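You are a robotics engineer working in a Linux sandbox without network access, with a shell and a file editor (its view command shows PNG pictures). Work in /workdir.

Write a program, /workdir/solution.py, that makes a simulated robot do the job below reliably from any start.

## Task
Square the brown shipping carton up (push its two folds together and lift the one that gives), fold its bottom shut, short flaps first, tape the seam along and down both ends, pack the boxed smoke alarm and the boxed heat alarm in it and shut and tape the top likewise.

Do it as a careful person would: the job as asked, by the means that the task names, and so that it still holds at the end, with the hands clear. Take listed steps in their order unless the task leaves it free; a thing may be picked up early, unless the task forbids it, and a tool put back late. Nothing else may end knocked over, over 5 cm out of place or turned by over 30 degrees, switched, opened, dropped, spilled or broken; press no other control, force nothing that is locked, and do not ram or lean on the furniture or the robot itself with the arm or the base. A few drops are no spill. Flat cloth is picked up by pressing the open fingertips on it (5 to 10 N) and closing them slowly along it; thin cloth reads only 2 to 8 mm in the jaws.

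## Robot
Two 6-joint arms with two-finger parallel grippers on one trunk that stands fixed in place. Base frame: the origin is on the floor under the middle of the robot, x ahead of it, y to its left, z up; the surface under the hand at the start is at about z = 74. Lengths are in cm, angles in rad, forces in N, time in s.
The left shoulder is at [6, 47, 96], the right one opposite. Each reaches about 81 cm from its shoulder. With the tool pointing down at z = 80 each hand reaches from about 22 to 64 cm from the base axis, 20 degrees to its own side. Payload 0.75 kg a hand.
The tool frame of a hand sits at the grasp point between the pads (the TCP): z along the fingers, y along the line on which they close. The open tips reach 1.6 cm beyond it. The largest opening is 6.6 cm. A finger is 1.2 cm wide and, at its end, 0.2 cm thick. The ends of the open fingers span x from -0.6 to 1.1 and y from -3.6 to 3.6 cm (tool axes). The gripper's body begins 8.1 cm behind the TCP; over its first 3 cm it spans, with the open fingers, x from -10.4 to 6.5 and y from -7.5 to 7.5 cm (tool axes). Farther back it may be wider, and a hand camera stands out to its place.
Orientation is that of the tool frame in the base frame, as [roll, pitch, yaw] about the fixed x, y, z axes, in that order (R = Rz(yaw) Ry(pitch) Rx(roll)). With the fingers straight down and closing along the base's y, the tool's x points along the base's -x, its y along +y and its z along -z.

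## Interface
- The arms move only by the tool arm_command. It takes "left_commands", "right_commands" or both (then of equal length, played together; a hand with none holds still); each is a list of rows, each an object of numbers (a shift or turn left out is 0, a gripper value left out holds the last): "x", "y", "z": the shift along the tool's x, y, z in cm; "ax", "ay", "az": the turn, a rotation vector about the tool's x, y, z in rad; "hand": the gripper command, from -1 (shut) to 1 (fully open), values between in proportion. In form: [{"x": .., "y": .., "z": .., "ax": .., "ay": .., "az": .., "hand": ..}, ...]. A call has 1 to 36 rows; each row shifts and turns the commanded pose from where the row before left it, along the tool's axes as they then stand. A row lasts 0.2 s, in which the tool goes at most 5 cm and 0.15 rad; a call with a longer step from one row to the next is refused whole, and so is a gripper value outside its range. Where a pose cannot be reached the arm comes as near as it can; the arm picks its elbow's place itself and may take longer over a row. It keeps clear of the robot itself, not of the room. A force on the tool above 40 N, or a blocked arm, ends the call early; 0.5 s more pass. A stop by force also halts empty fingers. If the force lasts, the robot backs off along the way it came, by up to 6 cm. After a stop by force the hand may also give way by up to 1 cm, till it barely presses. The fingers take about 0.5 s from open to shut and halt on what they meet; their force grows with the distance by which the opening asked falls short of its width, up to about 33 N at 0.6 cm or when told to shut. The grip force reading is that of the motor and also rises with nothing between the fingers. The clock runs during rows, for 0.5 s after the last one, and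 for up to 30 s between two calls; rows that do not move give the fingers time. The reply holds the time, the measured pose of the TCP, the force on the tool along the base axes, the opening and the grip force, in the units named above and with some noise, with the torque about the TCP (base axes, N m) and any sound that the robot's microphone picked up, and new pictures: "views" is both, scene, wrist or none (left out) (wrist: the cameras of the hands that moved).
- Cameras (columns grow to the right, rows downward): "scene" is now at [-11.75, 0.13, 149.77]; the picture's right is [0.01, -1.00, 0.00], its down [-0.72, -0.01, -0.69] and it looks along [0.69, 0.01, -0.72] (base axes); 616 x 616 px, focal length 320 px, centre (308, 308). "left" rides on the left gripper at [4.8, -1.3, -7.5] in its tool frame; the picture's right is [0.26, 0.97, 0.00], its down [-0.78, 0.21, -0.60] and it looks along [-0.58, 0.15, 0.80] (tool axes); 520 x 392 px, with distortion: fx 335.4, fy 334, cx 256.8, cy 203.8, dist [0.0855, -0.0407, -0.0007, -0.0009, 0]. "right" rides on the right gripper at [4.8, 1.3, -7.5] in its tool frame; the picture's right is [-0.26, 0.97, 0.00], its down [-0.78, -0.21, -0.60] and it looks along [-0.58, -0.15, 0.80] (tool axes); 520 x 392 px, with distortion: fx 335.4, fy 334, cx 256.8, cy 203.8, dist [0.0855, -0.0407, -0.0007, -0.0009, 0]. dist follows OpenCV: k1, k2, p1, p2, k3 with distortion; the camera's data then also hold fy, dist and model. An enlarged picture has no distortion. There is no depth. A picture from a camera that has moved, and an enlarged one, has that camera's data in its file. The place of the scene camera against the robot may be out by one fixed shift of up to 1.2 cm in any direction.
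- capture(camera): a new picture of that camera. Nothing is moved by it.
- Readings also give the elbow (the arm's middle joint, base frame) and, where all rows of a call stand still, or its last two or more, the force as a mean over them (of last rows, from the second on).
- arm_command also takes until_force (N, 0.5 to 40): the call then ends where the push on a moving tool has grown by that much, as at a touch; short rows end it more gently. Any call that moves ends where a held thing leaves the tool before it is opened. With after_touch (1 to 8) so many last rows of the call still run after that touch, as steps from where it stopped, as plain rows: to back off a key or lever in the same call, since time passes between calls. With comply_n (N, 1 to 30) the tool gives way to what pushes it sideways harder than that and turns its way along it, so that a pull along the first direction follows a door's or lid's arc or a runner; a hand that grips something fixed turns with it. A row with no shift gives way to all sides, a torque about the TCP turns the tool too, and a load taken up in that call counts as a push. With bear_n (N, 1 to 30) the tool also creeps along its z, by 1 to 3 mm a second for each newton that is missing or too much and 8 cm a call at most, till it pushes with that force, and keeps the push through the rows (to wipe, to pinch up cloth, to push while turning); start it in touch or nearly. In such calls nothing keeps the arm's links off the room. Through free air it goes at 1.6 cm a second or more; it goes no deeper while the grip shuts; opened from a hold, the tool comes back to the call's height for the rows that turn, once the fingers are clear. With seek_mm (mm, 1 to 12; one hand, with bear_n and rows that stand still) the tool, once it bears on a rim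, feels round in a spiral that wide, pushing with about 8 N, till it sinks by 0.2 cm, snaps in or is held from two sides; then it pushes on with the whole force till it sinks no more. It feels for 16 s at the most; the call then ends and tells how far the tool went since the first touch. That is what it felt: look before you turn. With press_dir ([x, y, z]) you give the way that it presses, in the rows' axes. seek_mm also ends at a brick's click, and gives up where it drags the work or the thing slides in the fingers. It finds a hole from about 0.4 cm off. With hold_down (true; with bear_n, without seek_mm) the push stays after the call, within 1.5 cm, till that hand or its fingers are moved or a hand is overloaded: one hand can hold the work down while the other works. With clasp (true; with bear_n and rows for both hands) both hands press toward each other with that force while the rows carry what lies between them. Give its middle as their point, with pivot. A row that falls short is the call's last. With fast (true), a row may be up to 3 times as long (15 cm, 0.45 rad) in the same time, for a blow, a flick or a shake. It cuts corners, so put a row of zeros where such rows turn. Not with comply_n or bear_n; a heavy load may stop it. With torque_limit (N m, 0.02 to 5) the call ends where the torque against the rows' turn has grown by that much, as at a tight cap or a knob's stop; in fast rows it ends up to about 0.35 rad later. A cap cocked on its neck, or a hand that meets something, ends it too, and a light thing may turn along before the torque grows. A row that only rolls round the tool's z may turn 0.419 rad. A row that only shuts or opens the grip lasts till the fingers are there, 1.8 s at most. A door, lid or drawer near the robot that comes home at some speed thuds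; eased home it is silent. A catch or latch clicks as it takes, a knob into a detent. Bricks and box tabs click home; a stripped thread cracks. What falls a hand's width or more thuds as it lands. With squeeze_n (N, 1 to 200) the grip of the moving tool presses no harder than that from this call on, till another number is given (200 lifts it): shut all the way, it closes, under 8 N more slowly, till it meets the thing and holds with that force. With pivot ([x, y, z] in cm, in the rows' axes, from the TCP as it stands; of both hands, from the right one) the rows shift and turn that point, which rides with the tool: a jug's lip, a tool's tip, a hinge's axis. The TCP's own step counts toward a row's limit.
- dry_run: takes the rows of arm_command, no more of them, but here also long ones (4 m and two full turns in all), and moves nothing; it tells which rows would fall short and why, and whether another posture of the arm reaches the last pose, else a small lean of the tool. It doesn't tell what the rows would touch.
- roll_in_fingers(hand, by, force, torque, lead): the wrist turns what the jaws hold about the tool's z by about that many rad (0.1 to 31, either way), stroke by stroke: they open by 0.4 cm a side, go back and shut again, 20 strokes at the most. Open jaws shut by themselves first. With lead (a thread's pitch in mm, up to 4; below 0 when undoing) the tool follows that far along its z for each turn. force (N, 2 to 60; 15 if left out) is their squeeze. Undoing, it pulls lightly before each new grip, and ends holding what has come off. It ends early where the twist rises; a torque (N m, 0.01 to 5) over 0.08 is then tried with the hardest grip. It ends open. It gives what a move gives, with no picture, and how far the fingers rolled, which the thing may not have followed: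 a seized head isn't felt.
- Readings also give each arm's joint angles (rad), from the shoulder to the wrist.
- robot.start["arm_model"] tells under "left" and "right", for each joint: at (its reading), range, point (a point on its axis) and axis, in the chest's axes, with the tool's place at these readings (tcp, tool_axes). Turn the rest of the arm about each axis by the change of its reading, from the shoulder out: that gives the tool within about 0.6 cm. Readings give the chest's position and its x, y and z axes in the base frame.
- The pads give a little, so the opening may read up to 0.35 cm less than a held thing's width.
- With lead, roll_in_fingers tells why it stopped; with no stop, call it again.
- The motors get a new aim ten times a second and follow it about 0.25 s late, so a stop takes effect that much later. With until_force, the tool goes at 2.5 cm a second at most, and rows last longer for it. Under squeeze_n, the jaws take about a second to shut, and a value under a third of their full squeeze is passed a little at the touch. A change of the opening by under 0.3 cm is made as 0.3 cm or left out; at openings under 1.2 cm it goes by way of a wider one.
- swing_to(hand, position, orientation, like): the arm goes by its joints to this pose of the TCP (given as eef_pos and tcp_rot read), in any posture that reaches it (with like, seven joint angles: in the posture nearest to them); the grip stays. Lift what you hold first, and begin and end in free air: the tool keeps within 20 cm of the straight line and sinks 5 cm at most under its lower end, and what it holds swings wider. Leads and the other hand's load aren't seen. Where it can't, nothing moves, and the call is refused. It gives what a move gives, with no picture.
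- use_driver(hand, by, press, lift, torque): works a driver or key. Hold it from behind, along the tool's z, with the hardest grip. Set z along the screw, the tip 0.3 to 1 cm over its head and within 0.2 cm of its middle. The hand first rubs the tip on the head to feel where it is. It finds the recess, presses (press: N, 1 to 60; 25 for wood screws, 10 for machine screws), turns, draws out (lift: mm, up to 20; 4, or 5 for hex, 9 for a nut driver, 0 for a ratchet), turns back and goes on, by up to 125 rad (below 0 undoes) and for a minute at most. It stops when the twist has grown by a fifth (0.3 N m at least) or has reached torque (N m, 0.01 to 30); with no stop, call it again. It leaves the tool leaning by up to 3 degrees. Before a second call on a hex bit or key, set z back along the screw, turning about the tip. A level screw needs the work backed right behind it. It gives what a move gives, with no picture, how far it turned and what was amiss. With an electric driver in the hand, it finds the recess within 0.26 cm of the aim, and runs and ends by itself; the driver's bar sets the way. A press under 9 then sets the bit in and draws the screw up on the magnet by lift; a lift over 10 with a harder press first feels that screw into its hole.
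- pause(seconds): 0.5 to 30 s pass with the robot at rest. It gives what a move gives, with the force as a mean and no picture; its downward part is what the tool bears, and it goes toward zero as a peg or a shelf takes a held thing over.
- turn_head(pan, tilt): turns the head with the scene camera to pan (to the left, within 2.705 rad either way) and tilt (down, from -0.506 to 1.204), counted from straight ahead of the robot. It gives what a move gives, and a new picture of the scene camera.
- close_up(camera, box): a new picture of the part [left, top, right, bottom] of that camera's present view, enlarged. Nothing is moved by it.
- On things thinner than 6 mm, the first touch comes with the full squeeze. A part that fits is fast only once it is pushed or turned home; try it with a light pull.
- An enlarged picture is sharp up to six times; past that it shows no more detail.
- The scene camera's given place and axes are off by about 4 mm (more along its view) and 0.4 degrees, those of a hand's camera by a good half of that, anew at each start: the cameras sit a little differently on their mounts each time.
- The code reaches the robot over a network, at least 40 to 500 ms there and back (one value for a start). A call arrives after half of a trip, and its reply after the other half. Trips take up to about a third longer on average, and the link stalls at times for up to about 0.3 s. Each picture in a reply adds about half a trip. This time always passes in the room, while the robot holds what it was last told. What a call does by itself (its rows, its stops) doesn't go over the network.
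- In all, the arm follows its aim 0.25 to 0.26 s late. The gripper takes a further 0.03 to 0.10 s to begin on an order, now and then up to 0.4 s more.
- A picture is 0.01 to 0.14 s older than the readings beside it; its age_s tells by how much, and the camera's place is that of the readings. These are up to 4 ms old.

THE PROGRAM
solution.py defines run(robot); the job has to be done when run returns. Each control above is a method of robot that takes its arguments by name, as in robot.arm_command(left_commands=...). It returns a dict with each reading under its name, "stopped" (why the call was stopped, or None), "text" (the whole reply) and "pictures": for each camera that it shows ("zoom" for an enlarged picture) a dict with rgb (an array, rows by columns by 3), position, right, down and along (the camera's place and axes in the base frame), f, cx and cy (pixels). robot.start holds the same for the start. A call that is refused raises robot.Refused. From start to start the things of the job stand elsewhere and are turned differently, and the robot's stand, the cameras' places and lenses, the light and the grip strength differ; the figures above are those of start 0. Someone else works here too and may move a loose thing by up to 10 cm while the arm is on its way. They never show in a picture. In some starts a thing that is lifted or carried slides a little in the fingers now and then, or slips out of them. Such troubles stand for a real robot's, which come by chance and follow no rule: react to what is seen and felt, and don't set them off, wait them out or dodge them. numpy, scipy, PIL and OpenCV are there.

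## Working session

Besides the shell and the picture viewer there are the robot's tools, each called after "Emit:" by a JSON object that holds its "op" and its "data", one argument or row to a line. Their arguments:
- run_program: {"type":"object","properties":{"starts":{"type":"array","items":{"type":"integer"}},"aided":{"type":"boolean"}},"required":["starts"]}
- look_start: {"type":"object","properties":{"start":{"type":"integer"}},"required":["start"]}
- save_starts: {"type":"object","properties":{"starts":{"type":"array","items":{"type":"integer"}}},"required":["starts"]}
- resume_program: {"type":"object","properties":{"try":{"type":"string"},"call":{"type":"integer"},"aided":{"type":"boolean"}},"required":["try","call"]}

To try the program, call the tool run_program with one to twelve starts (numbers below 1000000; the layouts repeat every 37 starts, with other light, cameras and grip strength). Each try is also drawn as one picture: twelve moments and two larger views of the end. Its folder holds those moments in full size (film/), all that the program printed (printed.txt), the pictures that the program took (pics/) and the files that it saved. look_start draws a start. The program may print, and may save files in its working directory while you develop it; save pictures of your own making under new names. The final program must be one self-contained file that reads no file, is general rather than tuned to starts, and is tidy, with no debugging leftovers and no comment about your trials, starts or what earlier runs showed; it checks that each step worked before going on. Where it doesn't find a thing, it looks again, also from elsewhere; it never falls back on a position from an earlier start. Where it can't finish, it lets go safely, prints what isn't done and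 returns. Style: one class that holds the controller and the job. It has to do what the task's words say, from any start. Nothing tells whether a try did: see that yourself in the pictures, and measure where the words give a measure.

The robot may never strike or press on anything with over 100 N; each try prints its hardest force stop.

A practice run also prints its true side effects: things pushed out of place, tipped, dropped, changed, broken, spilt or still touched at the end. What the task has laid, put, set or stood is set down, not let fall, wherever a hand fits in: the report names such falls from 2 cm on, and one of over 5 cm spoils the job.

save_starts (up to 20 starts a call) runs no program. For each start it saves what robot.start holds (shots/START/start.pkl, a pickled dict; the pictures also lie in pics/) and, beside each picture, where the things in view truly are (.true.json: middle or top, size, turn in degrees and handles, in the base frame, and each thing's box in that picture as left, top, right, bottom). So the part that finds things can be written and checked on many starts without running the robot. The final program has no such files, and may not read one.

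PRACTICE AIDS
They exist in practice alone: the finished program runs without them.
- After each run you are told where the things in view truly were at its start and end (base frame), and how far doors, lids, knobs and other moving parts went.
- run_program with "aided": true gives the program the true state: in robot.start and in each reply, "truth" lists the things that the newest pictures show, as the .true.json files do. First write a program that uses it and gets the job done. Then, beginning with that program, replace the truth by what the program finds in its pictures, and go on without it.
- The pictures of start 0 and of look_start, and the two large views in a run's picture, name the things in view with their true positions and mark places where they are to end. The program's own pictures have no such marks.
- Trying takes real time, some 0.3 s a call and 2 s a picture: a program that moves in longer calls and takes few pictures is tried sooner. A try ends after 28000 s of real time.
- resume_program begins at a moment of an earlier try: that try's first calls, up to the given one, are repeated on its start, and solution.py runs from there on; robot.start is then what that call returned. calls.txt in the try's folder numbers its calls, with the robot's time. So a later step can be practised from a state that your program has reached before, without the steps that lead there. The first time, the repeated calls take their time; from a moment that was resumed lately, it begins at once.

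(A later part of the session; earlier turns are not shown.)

```bash
cd /workdir && cat src/e_job.py
```

```text
    # ------------------------------------------------------------------------ the boxes

    @staticmethod
    def on_box(place, grasp, height=0.0, jaw=0.0, weight=BOX_WEIGHT):
        """The aim for a grasp, which is given in the box's frame, with the box that high over the place."""
        return Aim(place.at(*grasp.pos) + height * UP, place.rot @ grasp.rot, jaw, np.r_[weight * UP, 0, 0, 0])

    def plan_parking(self, box, others, slot):
        """The hand, the grasp and the place in the slot with which a box is moved most easily."""
        outline, best = hand_outline(OPEN), None
        for hand, yaw, lean, tilt in product(SIDE, (0, 180), range(-50, 51, 10), (0, -8, 8)):
            grasp = Aim(vec(0, 0, BOX[2] - 1.8), rz(yaw) @ rx(tilt) @ ry(lean) @ DOWN)
            aim = self.on_box(box, grasp)
            taking = joint_margin(hand, [aim, aim.shifted(12 * UP)])
            if taking < 0.1:
                continue
            points = aim.pos + outline @ aim.rot.T
            room = min([clearance(points, other, BOX) for other in others] + [points[:, 2].min() - TABLE])
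            beyond = points[points[:, 2] < TABLE + 28, 0].max() - max(box.origin[0] + 4, 54)
            for place in (Place(slot, 90), Place(slot, -90)):
                margin = min(taking, joint_margin(hand, [self.on_box(place, grasp, h) for h in (0, 7)]))
                cost = (abs(lean) + 4 * abs(tilt) + 4 * max(beyond, 0) + 40 * max(1.5 - room, 0)
                        + 100 * max(0.4 - margin, 0))
                if margin > 0.1 and (best is None or cost < best[0]):
                    best = cost, hand, grasp, place
        if best is None:
            raise Trouble("a box is out of reach")
        return best[1:]

    def take_box(self, name, box, hand, grasp):
        """Grips the box; false if it is no longer there or was missed."""
        aim = self.on_box(box, grasp, 0, OPEN, 0)
        self.travel(**{hand: aim.shifted(9 * UP)})
        self.move(**{hand: aim.shifted(6 * UP)})
        self.settle(hand)
        if self.still_there(box_shape(BOXES[name]), box):
            self.move(1.0, **{hand: aim})
            self.grip(hand)
            if self.holds_box(hand):
                return True
            self.release(hand)
        self.move(**{hand: aim.shifted(9 * UP)})
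        return False

    def holds_box(self, hand):
        return abs(self.opening(hand) - BOX[1] + 0.2) < 0.6

    def set_down(self, hand, place, grasp):
        self.move(1.0, **{hand: self.on_box(place, grasp, 1.0)})
        self.settle(hand)
        self.move(0.5, **{hand: self.on_box(place, grasp, -0.3, weight=0)})
        self.release(hand)
        self.move(2.0, **{hand: self.on_box(place, grasp, 7, OPEN, 0)})

    def park_boxes(self):
        """Stands both boxes on the deck, out of the way of the work on the carton."""
        slots = [vec(-2, 0, DECK), vec(9, 0, DECK)]
        for _ in range(6):
            boxes = {name: self.find_box(name) for name in BOXES}
            waiting = sorted((box.origin[0], name) for name, box in boxes.items() if box.origin[2] < DECK - 1)
            if not waiting:
                return
            name = waiting[0][1]
            box = boxes.pop(name)
            slot = max(slots, key=lambda slot: min(np.linalg.norm(slot - other.origin) for other in boxes.values()))
            hand, grasp, place = self.plan_parking(box, boxes.values(), slot)
            if self.take_box(name, box, hand, grasp):
                self.move(2.0, **{hand: self.on_box(box, grasp, 12)})
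                self.travel(**{hand: self.on_box(place, grasp, 3)})
                if self.holds_box(hand):
                    self.set_down(hand, place, grasp)
            self.go_home(hand)
        raise Trouble("the boxes could not be set aside")

    def pack_box(self, name, along, grasp):
        """Stands a box in the carton, that far along the seam from its middle."""
        for _ in range(4):
            self.carton = self.find_carton("top", UPRIGHT)
            box = self.find_box(name)
            box = Place(box.origin, wrap(box.yaw - 90, 180) + 90)
            if self.take_box(name, box, "right", grasp):
                entry, place = (Place(np.r_[self.carton.at(0, y, 0)[:2], TABLE + 2 * BOARD], self.carton.yaw + 90)
                                for y in (min(0.7 * along, 0), along))
                self.move(2.0, right=self.on_box(box, grasp, 14))
                self.travel(right=self.on_box(entry, grasp, 22.7))
                if self.holds_box("right"):
                    self.move(1.5, right=[self.on_box(entry, grasp, 14), self.on_box(place, grasp, 12)])
                    self.settle("right")
                    self.note("over", self.tool_point("right", np.zeros(3)))
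                    self.set_down("right", place, grasp)
                    self.move(right=self.on_box(entry, grasp, 18, OPEN, 0))
                    self.go_home("right")
                    return
            self.go_home("right")
        raise Trouble(f"the {name} could not be packed")

    def pack(self):
        self.spread_long_flaps("top")
        first, second = sorted(BOXES, key=lambda name: -self.find_box(name).origin[0])
        self.pack_box(first, 5.7, Aim(vec(0, 0, BOX[2] - 1.5), rz(-90) @ leaning("right", 20)))
        self.pack_box(second, -5.7, Aim(vec(1.7, 0, BOX[2] - 1.5), rz(-90) @ leaning("right", 0)))

    # ------------------------------------------------------------------------ squaring up

    def drag_flat(self, flat, goal):
        """Slides the flat carton under the fingertips: of both hands, which turns it too, if both reach it."""
        def pressing(hand, place, height=0.0, press=0.0):
            drag = 0.4 * unit(goal.at(*spots[hand]) - flat.at(*spots[hand]) + 0.01)
            return Aim.touching(place.at(*spots[hand]) + height * UP, place.rot @ leaning(hand, 30), LOWER_CORNER,
                                OPEN, press * (drag - UP))

        spots = {"left": (-2, 10, 1.3), "right": (-2, -12, 1.3)}
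        reaching = [hand for hand in SIDE if joint_margin(hand, [pressing(hand, flat, h) for h in (0, 14)]) > 0.1]
        if len(reaching) < 2:
            spots = {hand: (-2, -1, 1.3) for hand in reaching}
        self.travel(**{hand: pressing(hand, flat, 14) for hand in spots})
        self.move(**{hand: pressing(hand, flat, 3) for hand in spots})
        if self.still_there(flat_shape, flat):
            self.move(0.5, **{hand: pressing(hand, flat, 0.5) for hand in spots})
            self.touch_down(*spots)
            level = {hand: self.aim[hand].pos[2] - pressing(hand, flat).pos[2] for hand in spots}
            self.move_both([{hand: pressing(hand, flat.toward(goal, share), level[hand], 9) for hand in spots}
                            for share in np.linspace(0, 1, 5)], 1.2)
        self.lift(16, *spots)
        self.go_home(*spots)

    def lay_out(self):
        """Brings the flat carton to where both hands get at its folds."""
        self.gun_rest = self.find_gun()
        goal = Place(vec(38, max(-12, self.gun_rest.origin[1] + 37.5), TABLE), 0)
        for _ in range(7):
            flat = self.find_flat()
            if flat.distance(goal) < 2 and abs(flat.yaw) < 5:
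                return
            self.drag_flat(flat, goal)
        raise Trouble("the flat carton could not be laid out")

    @staticmethod
    def at_fold(hand, fold, across, height, force=(0, 0, 0), lean=27):
        """Shut fingertips that far from the left fold and over the table."""
        return Aim.touching(fold.at(0, -across, height), fold.rot @ leaning(hand, lean), UPPER_CORNER, 0,
                            fold.rot @ vec(*force))

    def break_open(self, rise):
        """Pushes the folds together and lifts the right one; the tip meets it `rise` over the table."""
        flat = self.find_flat()
        fold = Place(flat.at(0, FLAT / 2, 0), flat.yaw)
        corner = 1.2 * sin(27)  # the upper corner of a tip that rests on the table

        def both(left, right):
            return {"left": self.at_fold("left", fold, *left), "right": self.at_fold("right", fold, *right)}

        def tip(hand):
            return fold.local(self.tool_point(hand, UPPER_CORNER))

        self.travel(**both((-0.8, 16), (FLAT + 2, 16)))
        self.move(2.0, **both((-0.8, 1.3), (FLAT + 2, 1.3)))
        self.settle(*SIDE)
        if not self.still_there(flat_shape, flat):
            return None
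        self.touch_down(*SIDE)
        stop, level = tip("left"), tip("right")[2] - corner
        height = level + rise
        for _ in range(4):
            self.move(0.6, right=[self.at_fold("right", fold, FLAT + gap, height) for gap in (2.5, 0.6)])
            error = tip("right")[2] - level - rise
            self.note("q approach", error)
            if abs(error) < 0.08:
                break
            height -= 0.8 * error
        folded = FLAT - stop[1]
        self.move(0.6, right=self.at_fold("right", fold, folded, height, (0, 2, 0)))
        self.move(**both((-stop[1], stop[2], (0, -10, -6)), (folded - 0.5, height, (0, 18, 0))))
        self.note("q pushed", stop, level, tip("left"), tip("right"))
        self.move(0.4, right=self.at_fold("right", fold, folded - 0.6, level + 3.2, (0, 18, 0)))
        self.note("lifted", fold.local(self.tool_point("left", UPPER_CORNER)), fold.local(self.tool_point("right", UPPER_CORNER)))
        fold = Place(fold.at(0, stop[1], 0), fold.yaw)

        def swung(angle, radius, push=0):
            return both((0, stop[2], (0, -push / 2, -5)),
                        (LENGTH + radius * cos(angle), level + BOARD + radius * sin(angle), (0, push, 0),
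                         min(45, 20 + 0.7 * angle)))

        self.move_both([swung(20, 17, 8), swung(35, 16.5), swung(50, 16.3), swung(60, 16.3)], 1.0)
        self.note("swung", fold.local(self.tool_point("right", UPPER_CORNER)))
        self.move(1.5, right=[self.at_fold("right", fold, LENGTH + r * cos(a), r * sin(a), lean=45)
                              for a, r in ((48, 17.5), (35, 17.5), (22, 17.8), (14, 19), (18, 22))])
        return fold

    @staticmethod
    def astride(fold, angle, back=0.0):
        """The right jaws astride the corner that was the right fold, with the walls at that angle."""
        jaw, lean = np.interp(angle, [55, 85], [2.8, OPEN]), np.interp(angle, [55, 88], [45, 60])
        outward = vec(sin(angle), -cos(angle))
        along, closing = vec(-sin(lean), -cos(lean)), vec(-cos(lean), sin(lean))
        corner = vec(LENGTH, BOARD) + WIDTH * vec(cos(angle), sin(angle))
        face = corner + BOARD * outward
        if lean < 90 - angle:
            normal, offset = closing, closing @ face + jaw / 2
        else:
            normal, offset = outward, outward @ (face + closing * jaw / 2)
        tips = np.linalg.solve([vec(0, 1), normal], [corner[1] + BOARD - closing[1] * jaw / 2, offset])
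        across, height = tips - back * along
        return Aim.touching(fold.at(0, -across, height), fold.rot @ rx(lean) @ DOWN, TIP, jaw)

    def bend_square(self, fold, angle):
        """Swings the walls well past upright, so that they spring back to it.

        Up to upright the left hand keeps the carton from sliding, then the right one by pressing on it.
        """
        def pressing(angle, press=0.0):
            across, height = LENGTH + WIDTH * cos(angle) - 3, WIDTH * sin(angle) + 2 * BOARD
            return Aim.touching(fold.at(0, -across, height), fold.rot @ rx(np.interp(angle, [88, 135], [60, 20])) @ DOWN,
                                vec(0, OPEN / 2, 1.6), OPEN, -press * UP)

        self.travel(right=self.astride(fold, angle, 9))
        self.move(1.0, right=self.astride(fold, angle))
        self.move(1.5, right=[self.astride(fold, a) for a in np.linspace(angle, 60, 8)[1:]])
        self.move(left=self.at_fold("left", fold, 0, 0.9, (0, 0, -5), 46))
        self.move(1.0, right=[self.astride(fold, a) for a in range(64, 89, 4)])
        self.touch_down("right")
        shift = self.aim["right"].pos - pressing(88).pos
        self.note("upright", shift)
        self.move(right=pressing(88, 10).shifted(shift))
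        self.move(left=[self.at_fold("left", fold, *point, lean=46) for point in ((-0.3, 1), (-4, 3), (-9, 25))])
        self.go_home("left")
        self.note("alone")
        self.move(1.5, right=[pressing(a, np.interp(a, [100, 120], [10, 4])).shifted(shift) for a in range(92, 138, 5)])
        self.note("bent")
        self.reply = self.robot.pause(seconds=3)
        self.move(1.5, right=[pressing(a, 2).shifted(shift) for a in range(132, 86, -5)])
        self.lift(8, "right")
        self.go_home("right")

    def square_up(self):
        self.lay_out()
        for rise in (0.78, 0.68, 0.86, 0.6, 0.78):
            fold = self.break_open(rise)
            self.lift(12, "right")
            if fold is not None:
                fold, angle = self.find_tube(fold)
                if angle > 6:
                    self.bend_square(fold, angle)
                    fold, angle = self.find_tube(fold)
                    if abs(angle - 90) > 15:
                        raise Trouble("the carton did not stay square")
                    self.carton = Place(fold.at(0, -LENGTH / 2 - WIDTH / 2 * cos(angle), FLANK), fold.yaw)
                    return
            self.lift(16, "left")
            self.go_home(*SIDE)
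            self.lay_out()
        raise Trouble("the carton did not open")

    # ------------------------------------------------------------------------ turning the carton

    def tumble(self, start, goal, pitches, jaw):
        """Clasps the end walls at `start`, pitches the carton about the seam's line and sets it at `goal`."""
        def clasp(place, pitch, gap=0.0, push=0.0):
            return {hand: Aim.touching(place.at(0, side * (END + gap), 0), place.rot @ ry(pitch) @ leaning(hand, 75, 180),
                                       UPPER_CORNER, jaw, place.rot @ vec(0, -side * push, 0.04 * push))
                    for hand, side in SIDE.items()}

        first, last = pitches
        aloft = Place(np.r_[goal.origin[:2], TABLE + 19.5], goal.yaw)
        self.travel(**clasp(start.raised(16), first, 5))
        self.move(2.0, **clasp(start, first, 3))
        self.settle(*SIDE)
        self.move_both([clasp(start, first), clasp(start, first, 0, 12), clasp(start.raised(3), first, 0, 12)], 1.0)
        self.move_both([clasp(aloft, pitch, 0, 12) for pitch in np.linspace(first, last, 1 + abs(last - first) // 5)], 1.5)
        self.note("aloft")
        self.move_both([clasp(goal.raised(1), last, 0, 12), clasp(goal.raised(-0.3), last, 0, 12)], 1.0)
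        self.move_both([clasp(goal, last), clasp(goal, last, 3)], 1.0)
        self.move(**clasp(goal.raised(16), last, 6))
        self.go_home(*SIDE)

    def stand_up(self):
        """Stands the lying tube on end, its bottom flaps up."""
        self.tumble(self.carton, Place(vec(38, -7, TABLE + TUBE / 2), 0), (-90, 0), OPEN)
        self.carton = Place(vec(38, -7, HINGES["bottom"]), 0)
< truncated lines 281-301 >
...linspace(0, 1, 2 + int(abs(goal.yaw - start.yaw) / 5))]
                self.move_both([clasp(start)] + [clasp(place, 0, 8) for place in way] + [clasp(goal), clasp(goal, 2)], 1.2)
                self.carton = goal
            self.move(**clasp(self.carton.raised(14), 3))
            self.go_home(*SIDE)
        raise Trouble("the carton could not be turned on the table")

    # ------------------------------------------------------------------------ folding

    @staticmethod
    def on_flap(hinge, angle, radius, off=0.0):
        """Distance from the carton's middle and height of a point on a flap's outer face."""
        off += BOARD / 2
        return hinge - radius * sin(angle) + off * cos(angle), radius * cos(angle) + off * sin(angle)

    def fold_short_flaps(self, limit):
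        """Creases both and leaves the open right jaws on them, a finger on each; gives their way out."""
        carton, lane, hinge = self.carton, 4.5, LENGTH / 2 + BOARD / 2

        def right(angle, radius, tip, lean, push=0.0, off=0.0):
            along, height = self.on_flap(hinge, angle, radius, off)
            return Aim.touching(carton.at(lane, -along, height), carton.rot @ rx(lean) @ DOWN, tip, OPEN,
                                carton.rot @ vec(0, push * cos(angle), -push * sin(angle)))

        def by_tip(angle, push=0.0, off=0.0):
            return right(angle, 6.5, vec(0, -3.4, 1.6), np.interp(angle, [0, 100], [42, 20]), push, off + 0.1)

        def by_rim(angle, push=0.0):
            return right(angle, FLAP, vec(0, -4.55, -1.0), np.interp(angle, [50, 95], [40, 22]), push)

        def pair(angle, off=0.0):
            push = 0 if off else np.interp(angle, [0, 15], [0, 3])
            left = self.on_flap(hinge, angle, np.interp(angle, [0, 90], [6.3, 4.8]), off + 0.7 * cos(angle) ** 2)
            return {"left": Aim.touching(carton.at(lane, *left), carton.rot @ leaning("left", 45), vec(0.4, 0, 1.6), 0,
                                         carton.rot @ vec(0, -push * cos(angle), -push * sin(angle))),
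                    "right": by_tip(angle, push, off)}

        self.travel(**{hand: aim.shifted(8 * UP) for hand, aim in pair(0, 4).items()})
        self.move(**pair(0, 4))
        self.settle(*SIDE)
        self.move_both([pair(angle) for angle in np.linspace(0, 95, 16)], 1.5)
        self.note("short")
        self.move(1.5, right=[by_tip(angle) for angle in (80, 65, 50)] + [by_tip(50, off=3), by_rim(50).shifted(2 * UP)])
        self.settle("right")
        self.note("released")
        self.move(1.0, right=[by_rim(angle, np.interp(angle, [50, 90, 97], [0, 2.5, 5])) for angle in np.linspace(50, limit, 7)])
        self.move(left=[Aim.touching(carton.at(*point), carton.rot @ leaning("left", 45), TIP)
                        for point in ((lane, 11, 4), (lane, 16, 12))])
        self.note("wedge", carton.local(self.tool_point("right", vec(0, 3.4, 1.6))))
        return [by_rim(limit).shifted(carton.rot @ vec(0, *shift)) for shift in ((0, 1.5), (0, 4), (-5, 13))]

    def on_long_flap(self, hand, angle, radius, along, off):
        """A point on the near flap for the left hand, or on the far one for the right, toward the hand's end."""
        across, height = self.on_flap(FLANK - BOARD / 2, angle, radius, off)
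        return self.carton.at(-SIDE[hand] * across, SIDE[hand] * along, BOARD + height)

    def pinching(self, hand, angle, jaw=0.0, back=0.0):
        rot = self.carton.rot @ leaning(hand, 64, 90 - 90 * SIDE[hand], SIDE[hand] * angle)
        return Aim(self.on_long_flap(hand, angle, 7, 10.3, -BOARD / 2) - back * rot[:, 2], rot, jaw)

    def crease(self, hands, start, farthest, rest):
        """Takes long flaps by a corner at one angle, bends them to another and lets go at a third."""
        def at(*args):
            return {hand: self.pinching(hand, *args) for hand in hands}

        self.travel(**{hand: aim.shifted(5 * UP) for hand, aim in at(start, 6, 7).items()})
        self.move(**at(start, 6, 5))
        self.settle(*hands)
        self.move(1.5, **at(start, 6))
        self.play({hand: [aim] * 3 for hand, aim in at(start).items()})
        self.note("pinched", [self.opening(hand) for hand in hands])
        if not all(0.12 < self.opening(hand) < 0.6 for hand in hands):
            raise Trouble("a long flap was missed")
        self.move_both([at(angle) for angle in np.r_[np.linspace(start, farthest, 10), np.linspace(farthest, rest, 4)]], 1.2)
        self.play({hand: [aim] * 3 for hand, aim in at(rest, 3).items()})
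        self.move(2.0, **at(rest, 3, 6))

    def spread_long_flaps(self, end):
        """Bends them outward, so that they stand in the way of neither a box nor the short flaps."""
        self.carton = self.find_carton(end, UPRIGHT)
        self.crease(SIDE, 0, -28, -11)
        self.lift(8, *SIDE)
        self.go_home(*SIDE)
        self.note("spread")

    def fold_long_flap(self, hand, withdrawal=None):
        """Folds the hand's flap and leaves the hand on it, leaning away from the other one.

        A stiff new flap that is merely pushed takes the carton along, so it is first creased in the jaws.
        """
        carton, side = self.carton, SIDE[hand]

        def pressing(angle, push=0.0, off=0.0):
            rot = carton.rot @ leaning(hand, 40, 0, side * np.interp(angle, [35, 70, 90], [0, -6, -23]))
            return Aim.touching(self.on_long_flap(hand, angle, 6, 4.5, off), rot, LOWER_CORNER, 0,
                                carton.rot @ vec(side * push * cos(angle), 0, -push * sin(angle)))

        self.crease([hand], -5, 60, 34)
        self.travel(**{hand: pressing(30, off=3).shifted(carton.rot @ vec(0, side * 12, 5))})
        self.move(**{hand: [pressing(30, off=3).shifted(3 * UP), pressing(30, off=1.5)]})
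        self.note("let go")
        self.move(1.0, **{hand: [pressing(angle, np.interp(angle, [35, 65], [0, 3.5])) for angle in range(35, 71, 5)]})
        self.note("long", carton.local(self.tool_point(hand, LOWER_CORNER)))
        if withdrawal:
            self.move(1.5, right=withdrawal)
        self.move(0.7, **{hand: [pressing(80, 6), pressing(90, 8)]})
        self.note("long shut", carton.local(self.tool_point(hand, LOWER_CORNER)))

    def fold_shut(self, end):
        """Leaves the long flaps ajar, as they spring back, with the short ones under them."""
        self.carton = self.find_carton(end, UPRIGHT)
        self.fold_long_flap("left", self.fold_short_flaps(102 if end == "bottom" else 97))
        self.fold_long_flap("right")
        self.lift(12, *SIDE)
        self.go_home(*SIDE)
        self.note("folded")

    # ------------------------------------------------------------------------ taping

    def gun_aim(self, height=0.0, jaw=0.0, weight=GUN_WEIGHT):
        """The right hand on the handle of the gun, which is that high over its resting place."""
        return Aim.touching(self.gun_rest.at(*GUN_MIDDLE) + height * UP, self.gun_rest.rot @ GUN_GRASP.rot,
                            (GUN_MIDDLE - GUN_GRASP.pos) @ GUN_GRASP.rot, jaw, weight * UP)

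    def take_gun(self):
        for _ in range(4):
            self.gun_rest = self.find_gun()
            hover, grasp = (self.gun_aim(h, 5.5, 0) for h in (7, 0))
            self.travel(right=hover.shifted(14 * UP))
            self.move(right=hover)
            self.settle("right")
            if self.still_there(gun_shape, self.gun_rest):
                self.move(1.0, right=grasp)
                self.settle("right")
                self.grip("right")
                if self.holds_gun():
                    self.move(1.0, right=self.gun_aim(6))
                    self.move(right=self.gun_aim(30))
                    return
                self.release("right", 5.5)
            self.move(right=hover.shifted(14 * UP))
            self.go_home("right")
        raise Trouble("the tape gun could not be picked up")

    def holds_gun(self):
        return 1.6 < self.opening("right") < 2.9

    def return_gun(self):
        self.travel(right=self.gun_aim(30))
        self.move(right=self.gun_aim(3))
        self.settle("right")
        self.move(0.5, right=self.gun_aim(-0.2, weight=0))
        self.release("right", 5.5)
        self.move(2.0, right=self.aim["right"].shifted(20 * UP))
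        self.go_home("right")

    @property
    def roller(self):
        return (GUN_ROLLER - self.gun_grasp.pos) @ self.gun_grasp.rot

    def rolling(self, along, height, tilt, force=(0, 0), frame=None):
        """The gun upright, tilted forward by `tilt`, its roller at that point of the seam's plane."""
        frame = frame or self.carton
        gun = frame.rot @ rx(-tilt) @ -np.eye(3)[::-1]
        push = frame.rot @ vec(0, *force)
        give = GUN_GIVE * (push @ gun[:, 1]) * gun[:, 1]
        aim = Aim.touching(frame.at(0, along, height) + give, gun @ self.gun_grasp.rot, self.roller, 0, push)
        weight = np.r_[GUN_WEIGHT * UP, np.cross(gun @ (GUN_MIDDLE - self.gun_grasp.pos), GUN_WEIGHT * UP) / 100]
        return aim._replace(wrench=aim.wrench + weight)

    def measure_gun(self):
        """Holds the gun upright and edge on to the camera, and sees how it sits in the fingers."""
        self.gun_grasp = GUN_GRASP._replace(rot=ry(-GUN_SAG) @ GUN_GRASP.rot)
        self.travel(right=self.rolling(0, 0, 0, frame=Place(vec(38, -40, TABLE + 14), 51)))
        view = self.look(self.aim["right"].pos - 4 * UP, 21)
        self.gun_grasp, share = view.fit_grasp(gun_shape, self.measured("right"), self.gun_grasp)
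        self.note("gun held", self.gun_grasp.pos, np.degrees(rotvec(self.gun_grasp.rot @ GUN_GRASP.rot.T)), share)
        if share < 0.25 or not self.holds_gun():
            raise Trouble("the tape gun is not in the hand")

    def roll(self, *legs, speed=0.8):
        """Rolls through the legs; returns how far the roller ends from the last one (along, height)."""
        self.move(speed, right=[self.rolling(*leg) for leg in legs])
        if not self.holds_gun():
            raise Trouble("the tape gun slipped out of the hand")
        aim = self.aim["right"]
        miss = (self.tool_point("right", self.roller) - aim.pos - aim.rot @ self.roller) @ self.carton.rot
        self.note("roll", np.round(legs[-1][:3], 1), miss)
        return miss[1:]

    def hold_from_side(self):
        def aim(x, y, z, push=0):
            return Aim.touching(self.carton.at(x, y, z), self.carton.rot @ rz(120) @ leaning("right", 40),
                                LOWER_CORNER, 0, -push * UP)

        self.lift(3, "left")
        self.move(left=self.aim["left"].shifted(self.carton.rot @ vec(0, 8, 6)))
        self.travel(left=aim(7, 9, 9))
        self.move(1.5, left=[aim(6, 4, 3), aim(6, 4, 0.6), aim(6, 4, 0.6, 12)])

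    def lay_tape(self):
        """Up the first end wall, along the seam and down the other wall, where the blade cuts."""
        self.measure_gun()
        wall, top, tail = END + 1.05, 1.6, -5.5
        start = self.rolling(-wall - 3, 3, 0)
        self.travel(right=start.shifted(vec(-3, -10, 0)))
        self.move(2.0, right=[start, self.rolling(-wall - 2, tail, -5)])
        self.settle("right")
        near = -wall + self.roll((-wall, tail, -5), (-wall, tail, -5, (8, 0)))[0]
        near += self.roll((near, tail, -5, (8, 0)), (near, -1.5, -5, (8, 0)))[0]
        for height in np.arange(0, top + 2, 0.5):
            if self.roll((near, height, -5, (8, 0)))[0] > 1:
                break
        near += wall
        top += self.roll((near - wall + 3, height, -5), (near - wall + 3, top, -5, (0, -8)))[1]
        top += self.roll((near - 3, top, -5, (1, -8)))[1]
        self.note("on top")
        self.hold_from_side()
        top += self.roll((near + 5, top, 17, (1, -8)), (near + 9, top, 35, (1, -8)))[1]
        top += self.roll((near + END - 1.5, top, 50, (1, -8)))[1]
        for along in near + np.arange(END - 0.5, END + 3, 0.5):
            if self.roll((along, top, 55, (0, -8)))[1] < -0.5:
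                break
        self.note("far edge")
        far = along + 0.3
        far += self.roll((far, top - 1.5, 58, (-4, -3)), (far, top - 2.5, 60, (-8, 0)))[0]
        far += self.roll((far, top - 7, 60, (-8, 0)))[0]
        for tilt in range(48, 20, -4):
            self.roll((far, top - 7, tilt, (-5, 0)))
            if self.heard[-1:] == ["snap"]:
                break
        self.roll((far + 1, top - 7, tilt), (far + 3, top - 7, tilt), (far + 3, 6, 30), speed=1.5)

    def hold_shut(self):
        """Presses both long flaps down with the open left fingertips, near the end of the seam."""
        def aim(height, push=0.0):
            return Aim.touching(self.carton.at(0, 7.5, 0.6 + height), self.carton.rot @ leaning("left", 35),
                                LOWER_CORNER, OPEN, -push * UP)

        self.travel(left=aim(12))
        self.move(1.2, left=[aim(5), aim(2.5, 5), aim(0, 9), aim(0, 12)])
        self.note("held shut", self.carton.local(self.tool_point("left", LOWER_CORNER)))

    def tape(self, end):
        self.slide(Place(vec(37.5, -14.5, HINGES[end]), 49), end, AJAR)
        self.hold_shut()
        self.carton = self.find_carton(end, SHUT)
        self.take_gun()
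        self.checkpoint("gun " + end)
        self.lay_tape()
        self.lift(5, "left")
        self.go_home("left")
        self.move(right=self.rolling(0, 8, 30))
        self.return_gun()
        if not self.is_taped(end):
            raise Trouble("the tape has a gap")

    def is_taped(self, end):
        """Whether tape shows all along the seam and down the end wall that faces the camera."""
        self.carton = self.find_carton(end, SHUT)
        view = self.look(self.carton.origin, 18)
        strip = [(y, 1.5 * BOARD) for y in range(-11, 12)] + [(END, z) for z in (-1.5, -3, -4.5)]
        seen = [view.sample(view.evidence["tape"], np.array([self.carton.at(x, y, z) for x in (-1, 0, 1)])).mean()
                for y, z in strip]
        self.note("taped", np.round(seen, 1).min())
        return min(seen) > 0

    # ------------------------------------------------------------------------ the job

    def get_ready(self):
        for hand in SIDE:
            self.anchor(hand)
        self.go_home(*SIDE)
        self.calibrate()

    def steps(self):
        return [("getting ready", self.get_ready),
                ("setting the boxes aside", self.park_boxes),
                ("squaring the carton up", self.square_up),
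                ("standing the carton bottom up", self.stand_up),
                ("folding the bottom shut", lambda: self.fold_shut("bottom")),
                ("taping the bottom", lambda: self.tape("bottom")),
                ("turning the carton back", lambda: self.slide(Place(vec(38, -7, HINGES["bottom"]), 0), "bottom", SHUT)),
                ("turning the carton over", self.turn_over),
                ("packing the alarms", self.pack),
                ("folding the top shut", lambda: self.fold_shut("top")),
                ("taping the top", lambda: self.tape("top"))]
```

```bash
cd /workdir && sed -n 275,305p src/e_job.py; cat src/a_head.py src/b_things.py
```

```text
        self.go_home(*SIDE)

    def stand_up(self):
        """Stands the lying tube on end, its bottom flaps up."""
        self.tumble(self.carton, Place(vec(38, -7, TABLE + TUBE / 2), 0), (-90, 0), OPEN)
        self.carton = Place(vec(38, -7, HINGES["bottom"]), 0)

    def turn_over(self):
        self.carton = self.find_carton("bottom", SHUT)
        self.tumble(self.carton.raised(-8.7), Place(vec(38, -5, TABLE + 9.3), 0), (90, -90), 4.4)
        self.carton = Place(vec(38, -5, HINGES["top"]), 0)

    def slide(self, goal, end, flaps):
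        """Takes the carton lightly by its end walls, and slides and turns it on the table."""
        def clasp(place, gap=0.0, push=0.0):
            return {hand: Aim.touching(place.at(0, side * (END + gap), -2.5), place.rot @ leaning(hand, 36),
                                       UPPER_CORNER, OPEN, place.rot @ vec(0, -side * push, 0))
                    for hand, side in SIDE.items()}

        for _ in range(5):
            self.carton = start = self.find_carton(end, flaps)
            if start.distance(goal) < 1.7 and abs(start.yaw - goal.yaw) < 4:
                return
            self.travel(**clasp(start.raised(14), 3))
            self.move(2.0, **clasp(start, 2))
            if self.still_there(carton_shape(HINGES[end], flaps), start):
                way = [start.toward(goal, share) for share in np.linspace(0, 1, 2 + int(abs(goal.yaw - start.yaw) / 5))]
                self.move_both([clasp(start)] + [clasp(place, 0, 8) for place in way] + [clasp(goal), clasp(goal, 2)], 1.2)
                self.carton = goal
            self.move(**clasp(self.carton.raised(14), 3))
            self.go_home(*SIDE)
"""Erects a flat shipping carton, tapes its bottom, packs two boxed alarms and tapes its top.

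Lengths are in cm, forces in N and angles in degrees, except for joint angles (rad).
A carton's frame has y along the seam, z up, and its origin in the middle of the
opening that faces up, level with the hinges of the short flaps.
"""
import re
from itertools import product
from typing import NamedTuple, Optional

import cv2
import numpy as np
from scipy.optimize import least_squares, minimize
from scipy.spatial.transform import Rotation

SIDE = {"left": 1, "right": -1}
OTHER = {"left": "right", "right": "left"}
UP = np.array([0.0, 0.0, 1.0])
DOWN = np.diag([-1.0, 1.0, -1.0])  # fingers down, closing along y


class Trouble(Exception):
    """A step of the job did not work."""


class Stopped(Trouble):
    """The robot ended a move early."""


def vec(*values):
    return np.array(values, float)


def unit(v):
    return v / np.linalg.norm(v)


def turn(rotvec):
    return Rotation.from_rotvec(rotvec).as_matrix()


def rotvec(rot):
    return Rotation.from_matrix(rot).as_rotvec()


def rx(angle):
    return turn([np.radians(angle), 0, 0])


def ry(angle):
    return turn([0, np.radians(angle), 0])


def rz(angle):
    return turn([0, 0, np.radians(angle)])


def sin(angle):
    return np.sin(np.radians(angle))


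def cos(angle):
    return np.cos(np.radians(angle))


def wrap(angle, period=360):
    return (angle + period / 2) % period - period / 2


class Place(NamedTuple):
    """An upright frame."""
    origin: np.ndarray
    yaw: float

    @property
    def rot(self):
        return rz(self.yaw)

    def at(self, x, y, z):
        return self.origin + self.rot @ vec(x, y, z)

    def local(self, point):
        return (point - self.origin) @ self.rot

    def raised(self, height):
        return Place(self.origin + height * UP, self.yaw)

    def toward(self, other, share):
        return Place(self.origin + share * (other.origin - self.origin),
                     self.yaw + share * (other.yaw - self.yaw))

    def distance(self, other):
        return np.linalg.norm((other.origin - self.origin)[:2])


class Frame(NamedTuple):
    """The frame of a thing that need not be upright."""
    origin: np.ndarray
    rot: np.ndarray

    @classmethod
    def held(cls, pose, grasp):
        """From the pose of the tool, and from its pose in the thing's frame."""
        rot = pose.rot @ grasp.rot.T
        return cls(pose.pos - rot @ grasp.pos, rot)

    def local(self, point):
        return (point - self.origin) @ self.rot


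# ---------------------------------------------------------------------------- the arms

SHOULDER = {"left": vec(6, 47, 96), "right": vec(6, -47, 96)}
JOINT_SIGN = {"left": vec(-1, 1, 1, -1, 1, -1), "right": np.ones(6)}
JOINT_LOW = vec(-3.054, -1.815, 0.035, -3.054, 0.1, -3.054)  # the wrist bends one way only
JOINT_HIGH = vec(3.054, 1.221, 3.106, 3.054, 2.199, 3.054)
UPPER_ARM, FOREARM, HAND = vec(5.96, 0, 30), 30.0, 19.98
STIFFNESS = vec(74, 270, 280, 74, 160, 11)  # N m / rad
FRICTION = vec(2.8, 0.6, 7.1, 3.8, 4.5, 2.6) / 1000  # rad by which a moving joint trails
SHOULDER_FRICTION = 0.029  # more of it, per metre that the hand reaches out
SAG = 9.2  # weight of the hand that the controller does not make up for
OPEN = 6.6


def forward(hand, q):
    """TCP position, tool axes and Jacobian (m, rad) at the joint angles q."""
    upper = turn([0, 0, q[0]]) @ turn([0, q[1], 0])
    lower = upper @ turn([0, q[2], 0])
    rolled = lower @ turn([0, 0, q[3]])
    rot = rolled @ turn([0, q[4], 0]) @ turn([0, 0, q[5]])
    elbow = SHOULDER[hand] + upper @ UPPER_ARM
    wrist = elbow + FOREARM * lower[:, 2]
    tcp = wrist + HAND * rot[:, 2]
    axes = np.array([UP, upper[:, 1], upper[:, 1], lower[:, 2], rolled[:, 1], rot[:, 2]])
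    pivots = np.array([SHOULDER[hand]] * 2 + [elbow] + [wrist] * 3)
    return tcp, rot, np.vstack([np.cross(axes, tcp - pivots).T / 100, axes.T])


def inverse(hand, pos, rot):
    """Joint angles for a pose; out of reach, the arm is stretched toward it."""
    wrist = pos - HAND * rot[:, 2] - SHOULDER[hand]
    upper, offset = np.linalg.norm(UPPER_ARM), np.arctan2(UPPER_ARM[0], UPPER_ARM[2])
    bend = np.arccos(np.clip((wrist @ wrist - upper ** 2 - FOREARM ** 2) / (2 * upper * FOREARM), -1, 1))
    waist = np.arctan2(wrist[1], wrist[0])
    shoulder = (np.arctan2(np.hypot(*wrist[:2]), wrist[2]) - offset
                - np.arctan2(FOREARM * np.sin(bend), upper + FOREARM * np.cos(bend)))
    rest = (turn([0, 0, waist]) @ turn([0, shoulder + bend + offset, 0])).T @ rot
    return vec(waist, shoulder, bend + offset, np.arctan2(rest[1, 2], rest[0, 2]),
               np.arccos(np.clip(rest[2, 2], -1, 1)), np.arctan2(rest[2, 1], -rest[2, 0]))


class Aim(NamedTuple):
    """A pose of the TCP, the opening, and the force and torque (N m) to exert there."""
    pos: np.ndarray
    rot: np.ndarray
    jaw: Optional[float] = None
    wrench: np.ndarray = np.zeros(6)

    @classmethod
    def touching(cls, point, rot, tip, jaw=None, force=(0, 0, 0)):
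        """Puts the tool's point `tip` at `point` and pushes there with `force`."""
        lever = rot @ tip
        return cls(point - lever, rot, jaw, np.r_[force, np.cross(lever, force) / 100])

    def shifted(self, shift):
        return self._replace(pos=self.pos + shift)

    def slack(self):
        return self._replace(wrench=np.zeros(6))

    def toward(self, other, share):
        return Aim(self.pos + share * (other.pos - self.pos),
                   self.rot @ turn(share * rotvec(self.rot.T @ other.rot)), other.jaw,
                   self.wrench + share * (other.wrench - self.wrench))

    def steps_to(self, other, shift, angle):
        """How many rows it takes to the other aim, with the push changing gently, too."""
        return max(1, int(np.ceil(max(np.linalg.norm(other.pos - self.pos) / shift,
                                      np.linalg.norm(rotvec(self.rot.T @ other.rot)) / angle,
                                      np.linalg.norm((other.wrench - self.wrench)[:3]) / 4))))


def offset_pose(hand, pose, offset):
    """Where the tool is if the joints stand that far from those of the pose."""
    return Aim(*forward(hand, inverse(hand, pose.pos, pose.rot) + offset)[:2])


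def joint_margin(hand, aims):
    """How far (rad) the arm keeps from its limits and from being stretched along these aims."""
    q = np.array([inverse(hand, aim.pos, aim.rot) for aim in aims])
    if len(q) > 1 and np.abs(np.diff(q, axis=0)).max() > np.pi:
        return -1.0
    return min((q - JOINT_LOW).min(), (JOINT_HIGH - q).min(), q[:, 2].min() - 0.3)


def hand_outline(jaw):
    """Points on the outside of the gripper, in its tool frame."""
    points = []
    for share in np.linspace(0, 1, 5):
        half, thick, z = 0.6 + 2.3 * share, 0.2 + 2.5 * share, 1.6 - 6.2 * share
        points += [(x * half, y * (jaw / 2 + t), z) for x in (-1, 1) for y in (-1, 1) for t in (0, thick)]
    for xs, ys, zs in (((-2, 2), (-7.5, -4, 0, 4, 7.5), (-7.3, -9.8)), ((2, 6.3), (-2.5, 2.5), (-6.8, -9)),
                       ((-11.5, -8, -4), (-2.7, 2.7), (-9.7, -13.8)), ((-4, 3), (-3.5, 3.5), (-16, -23))):
        points += [(x, y, z) for x in xs for y in ys for z in zs]
    return np.array(points, float)


def leaning(hand, lean, roll=0, forward_lean=0):
    """Tool axes that lean toward the hand's own side; at roll 0 they close along x, camera below."""
    side = SIDE[hand]
    return ry(forward_lean) @ rx(-side * lean) @ rz(-side * (90 + roll)) @ DOWN


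# ---------------------------------------------------------------------------- the things

TABLE, DECK = 74.0, 83.3  # the deck is the plate that carries the arms
BOARD = 0.35
LENGTH, WIDTH, HEIGHT, FLAP = 24.0, 17.0, 12.6, 8.6  # of the carton, inside
END, FLANK = LENGTH / 2 + BOARD, WIDTH / 2 + BOARD  # outer faces, from its middle
FLAT = LENGTH + WIDTH
TUBE = HEIGHT + 2 * FLAP - 0.2
HINGES = {"bottom": TABLE + 20.85, "top": TABLE + 12.43}  # of the short flaps, with that end up
UPRIGHT, AJAR, SHUT = -4, 52, 90  # angles of the long flaps
BOX = vec(10.4, 5.2, 10.4)
BOX_WEIGHT, GUN_WEIGHT = 1.7, 4.0
BOXES = {"smoke alarm": "red", "heat alarm": "blue"}

# The gun's frame: x from the handle to the roller, z along the roller; it travels toward -y.
GUN_MIDDLE, GUN_ROLLER = vec(0, 0, 2.9), vec(14.3, -5.15, 2.95)
GUN_GIVE = 0.2  # cm by which the roller yields to each newton, unseen by the joints
GUN_GRASP = Aim(vec(-4.2, -1.69, 2.7), ry(-45) @ DOWN @ rz(180))
GUN_SAG = 8  # by which it turns in the pads, until its handle lies against the palm

TIP = vec(0, 0, 1.6)
UPPER_CORNER, LOWER_CORNER = vec(-0.6, 0, 1.6), vec(0.6, 0, 1.6)  # of a leaning hand's tips


def clearance(points, place, size):
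    """Distance of points from a cuboid that stands on `place`."""
    outside = np.abs(place.local(points) - size[2] / 2 * UP) - size / 2
    return (np.linalg.norm(np.maximum(outside, 0), axis=1) + np.minimum(outside.max(axis=1), 0)).min()
```

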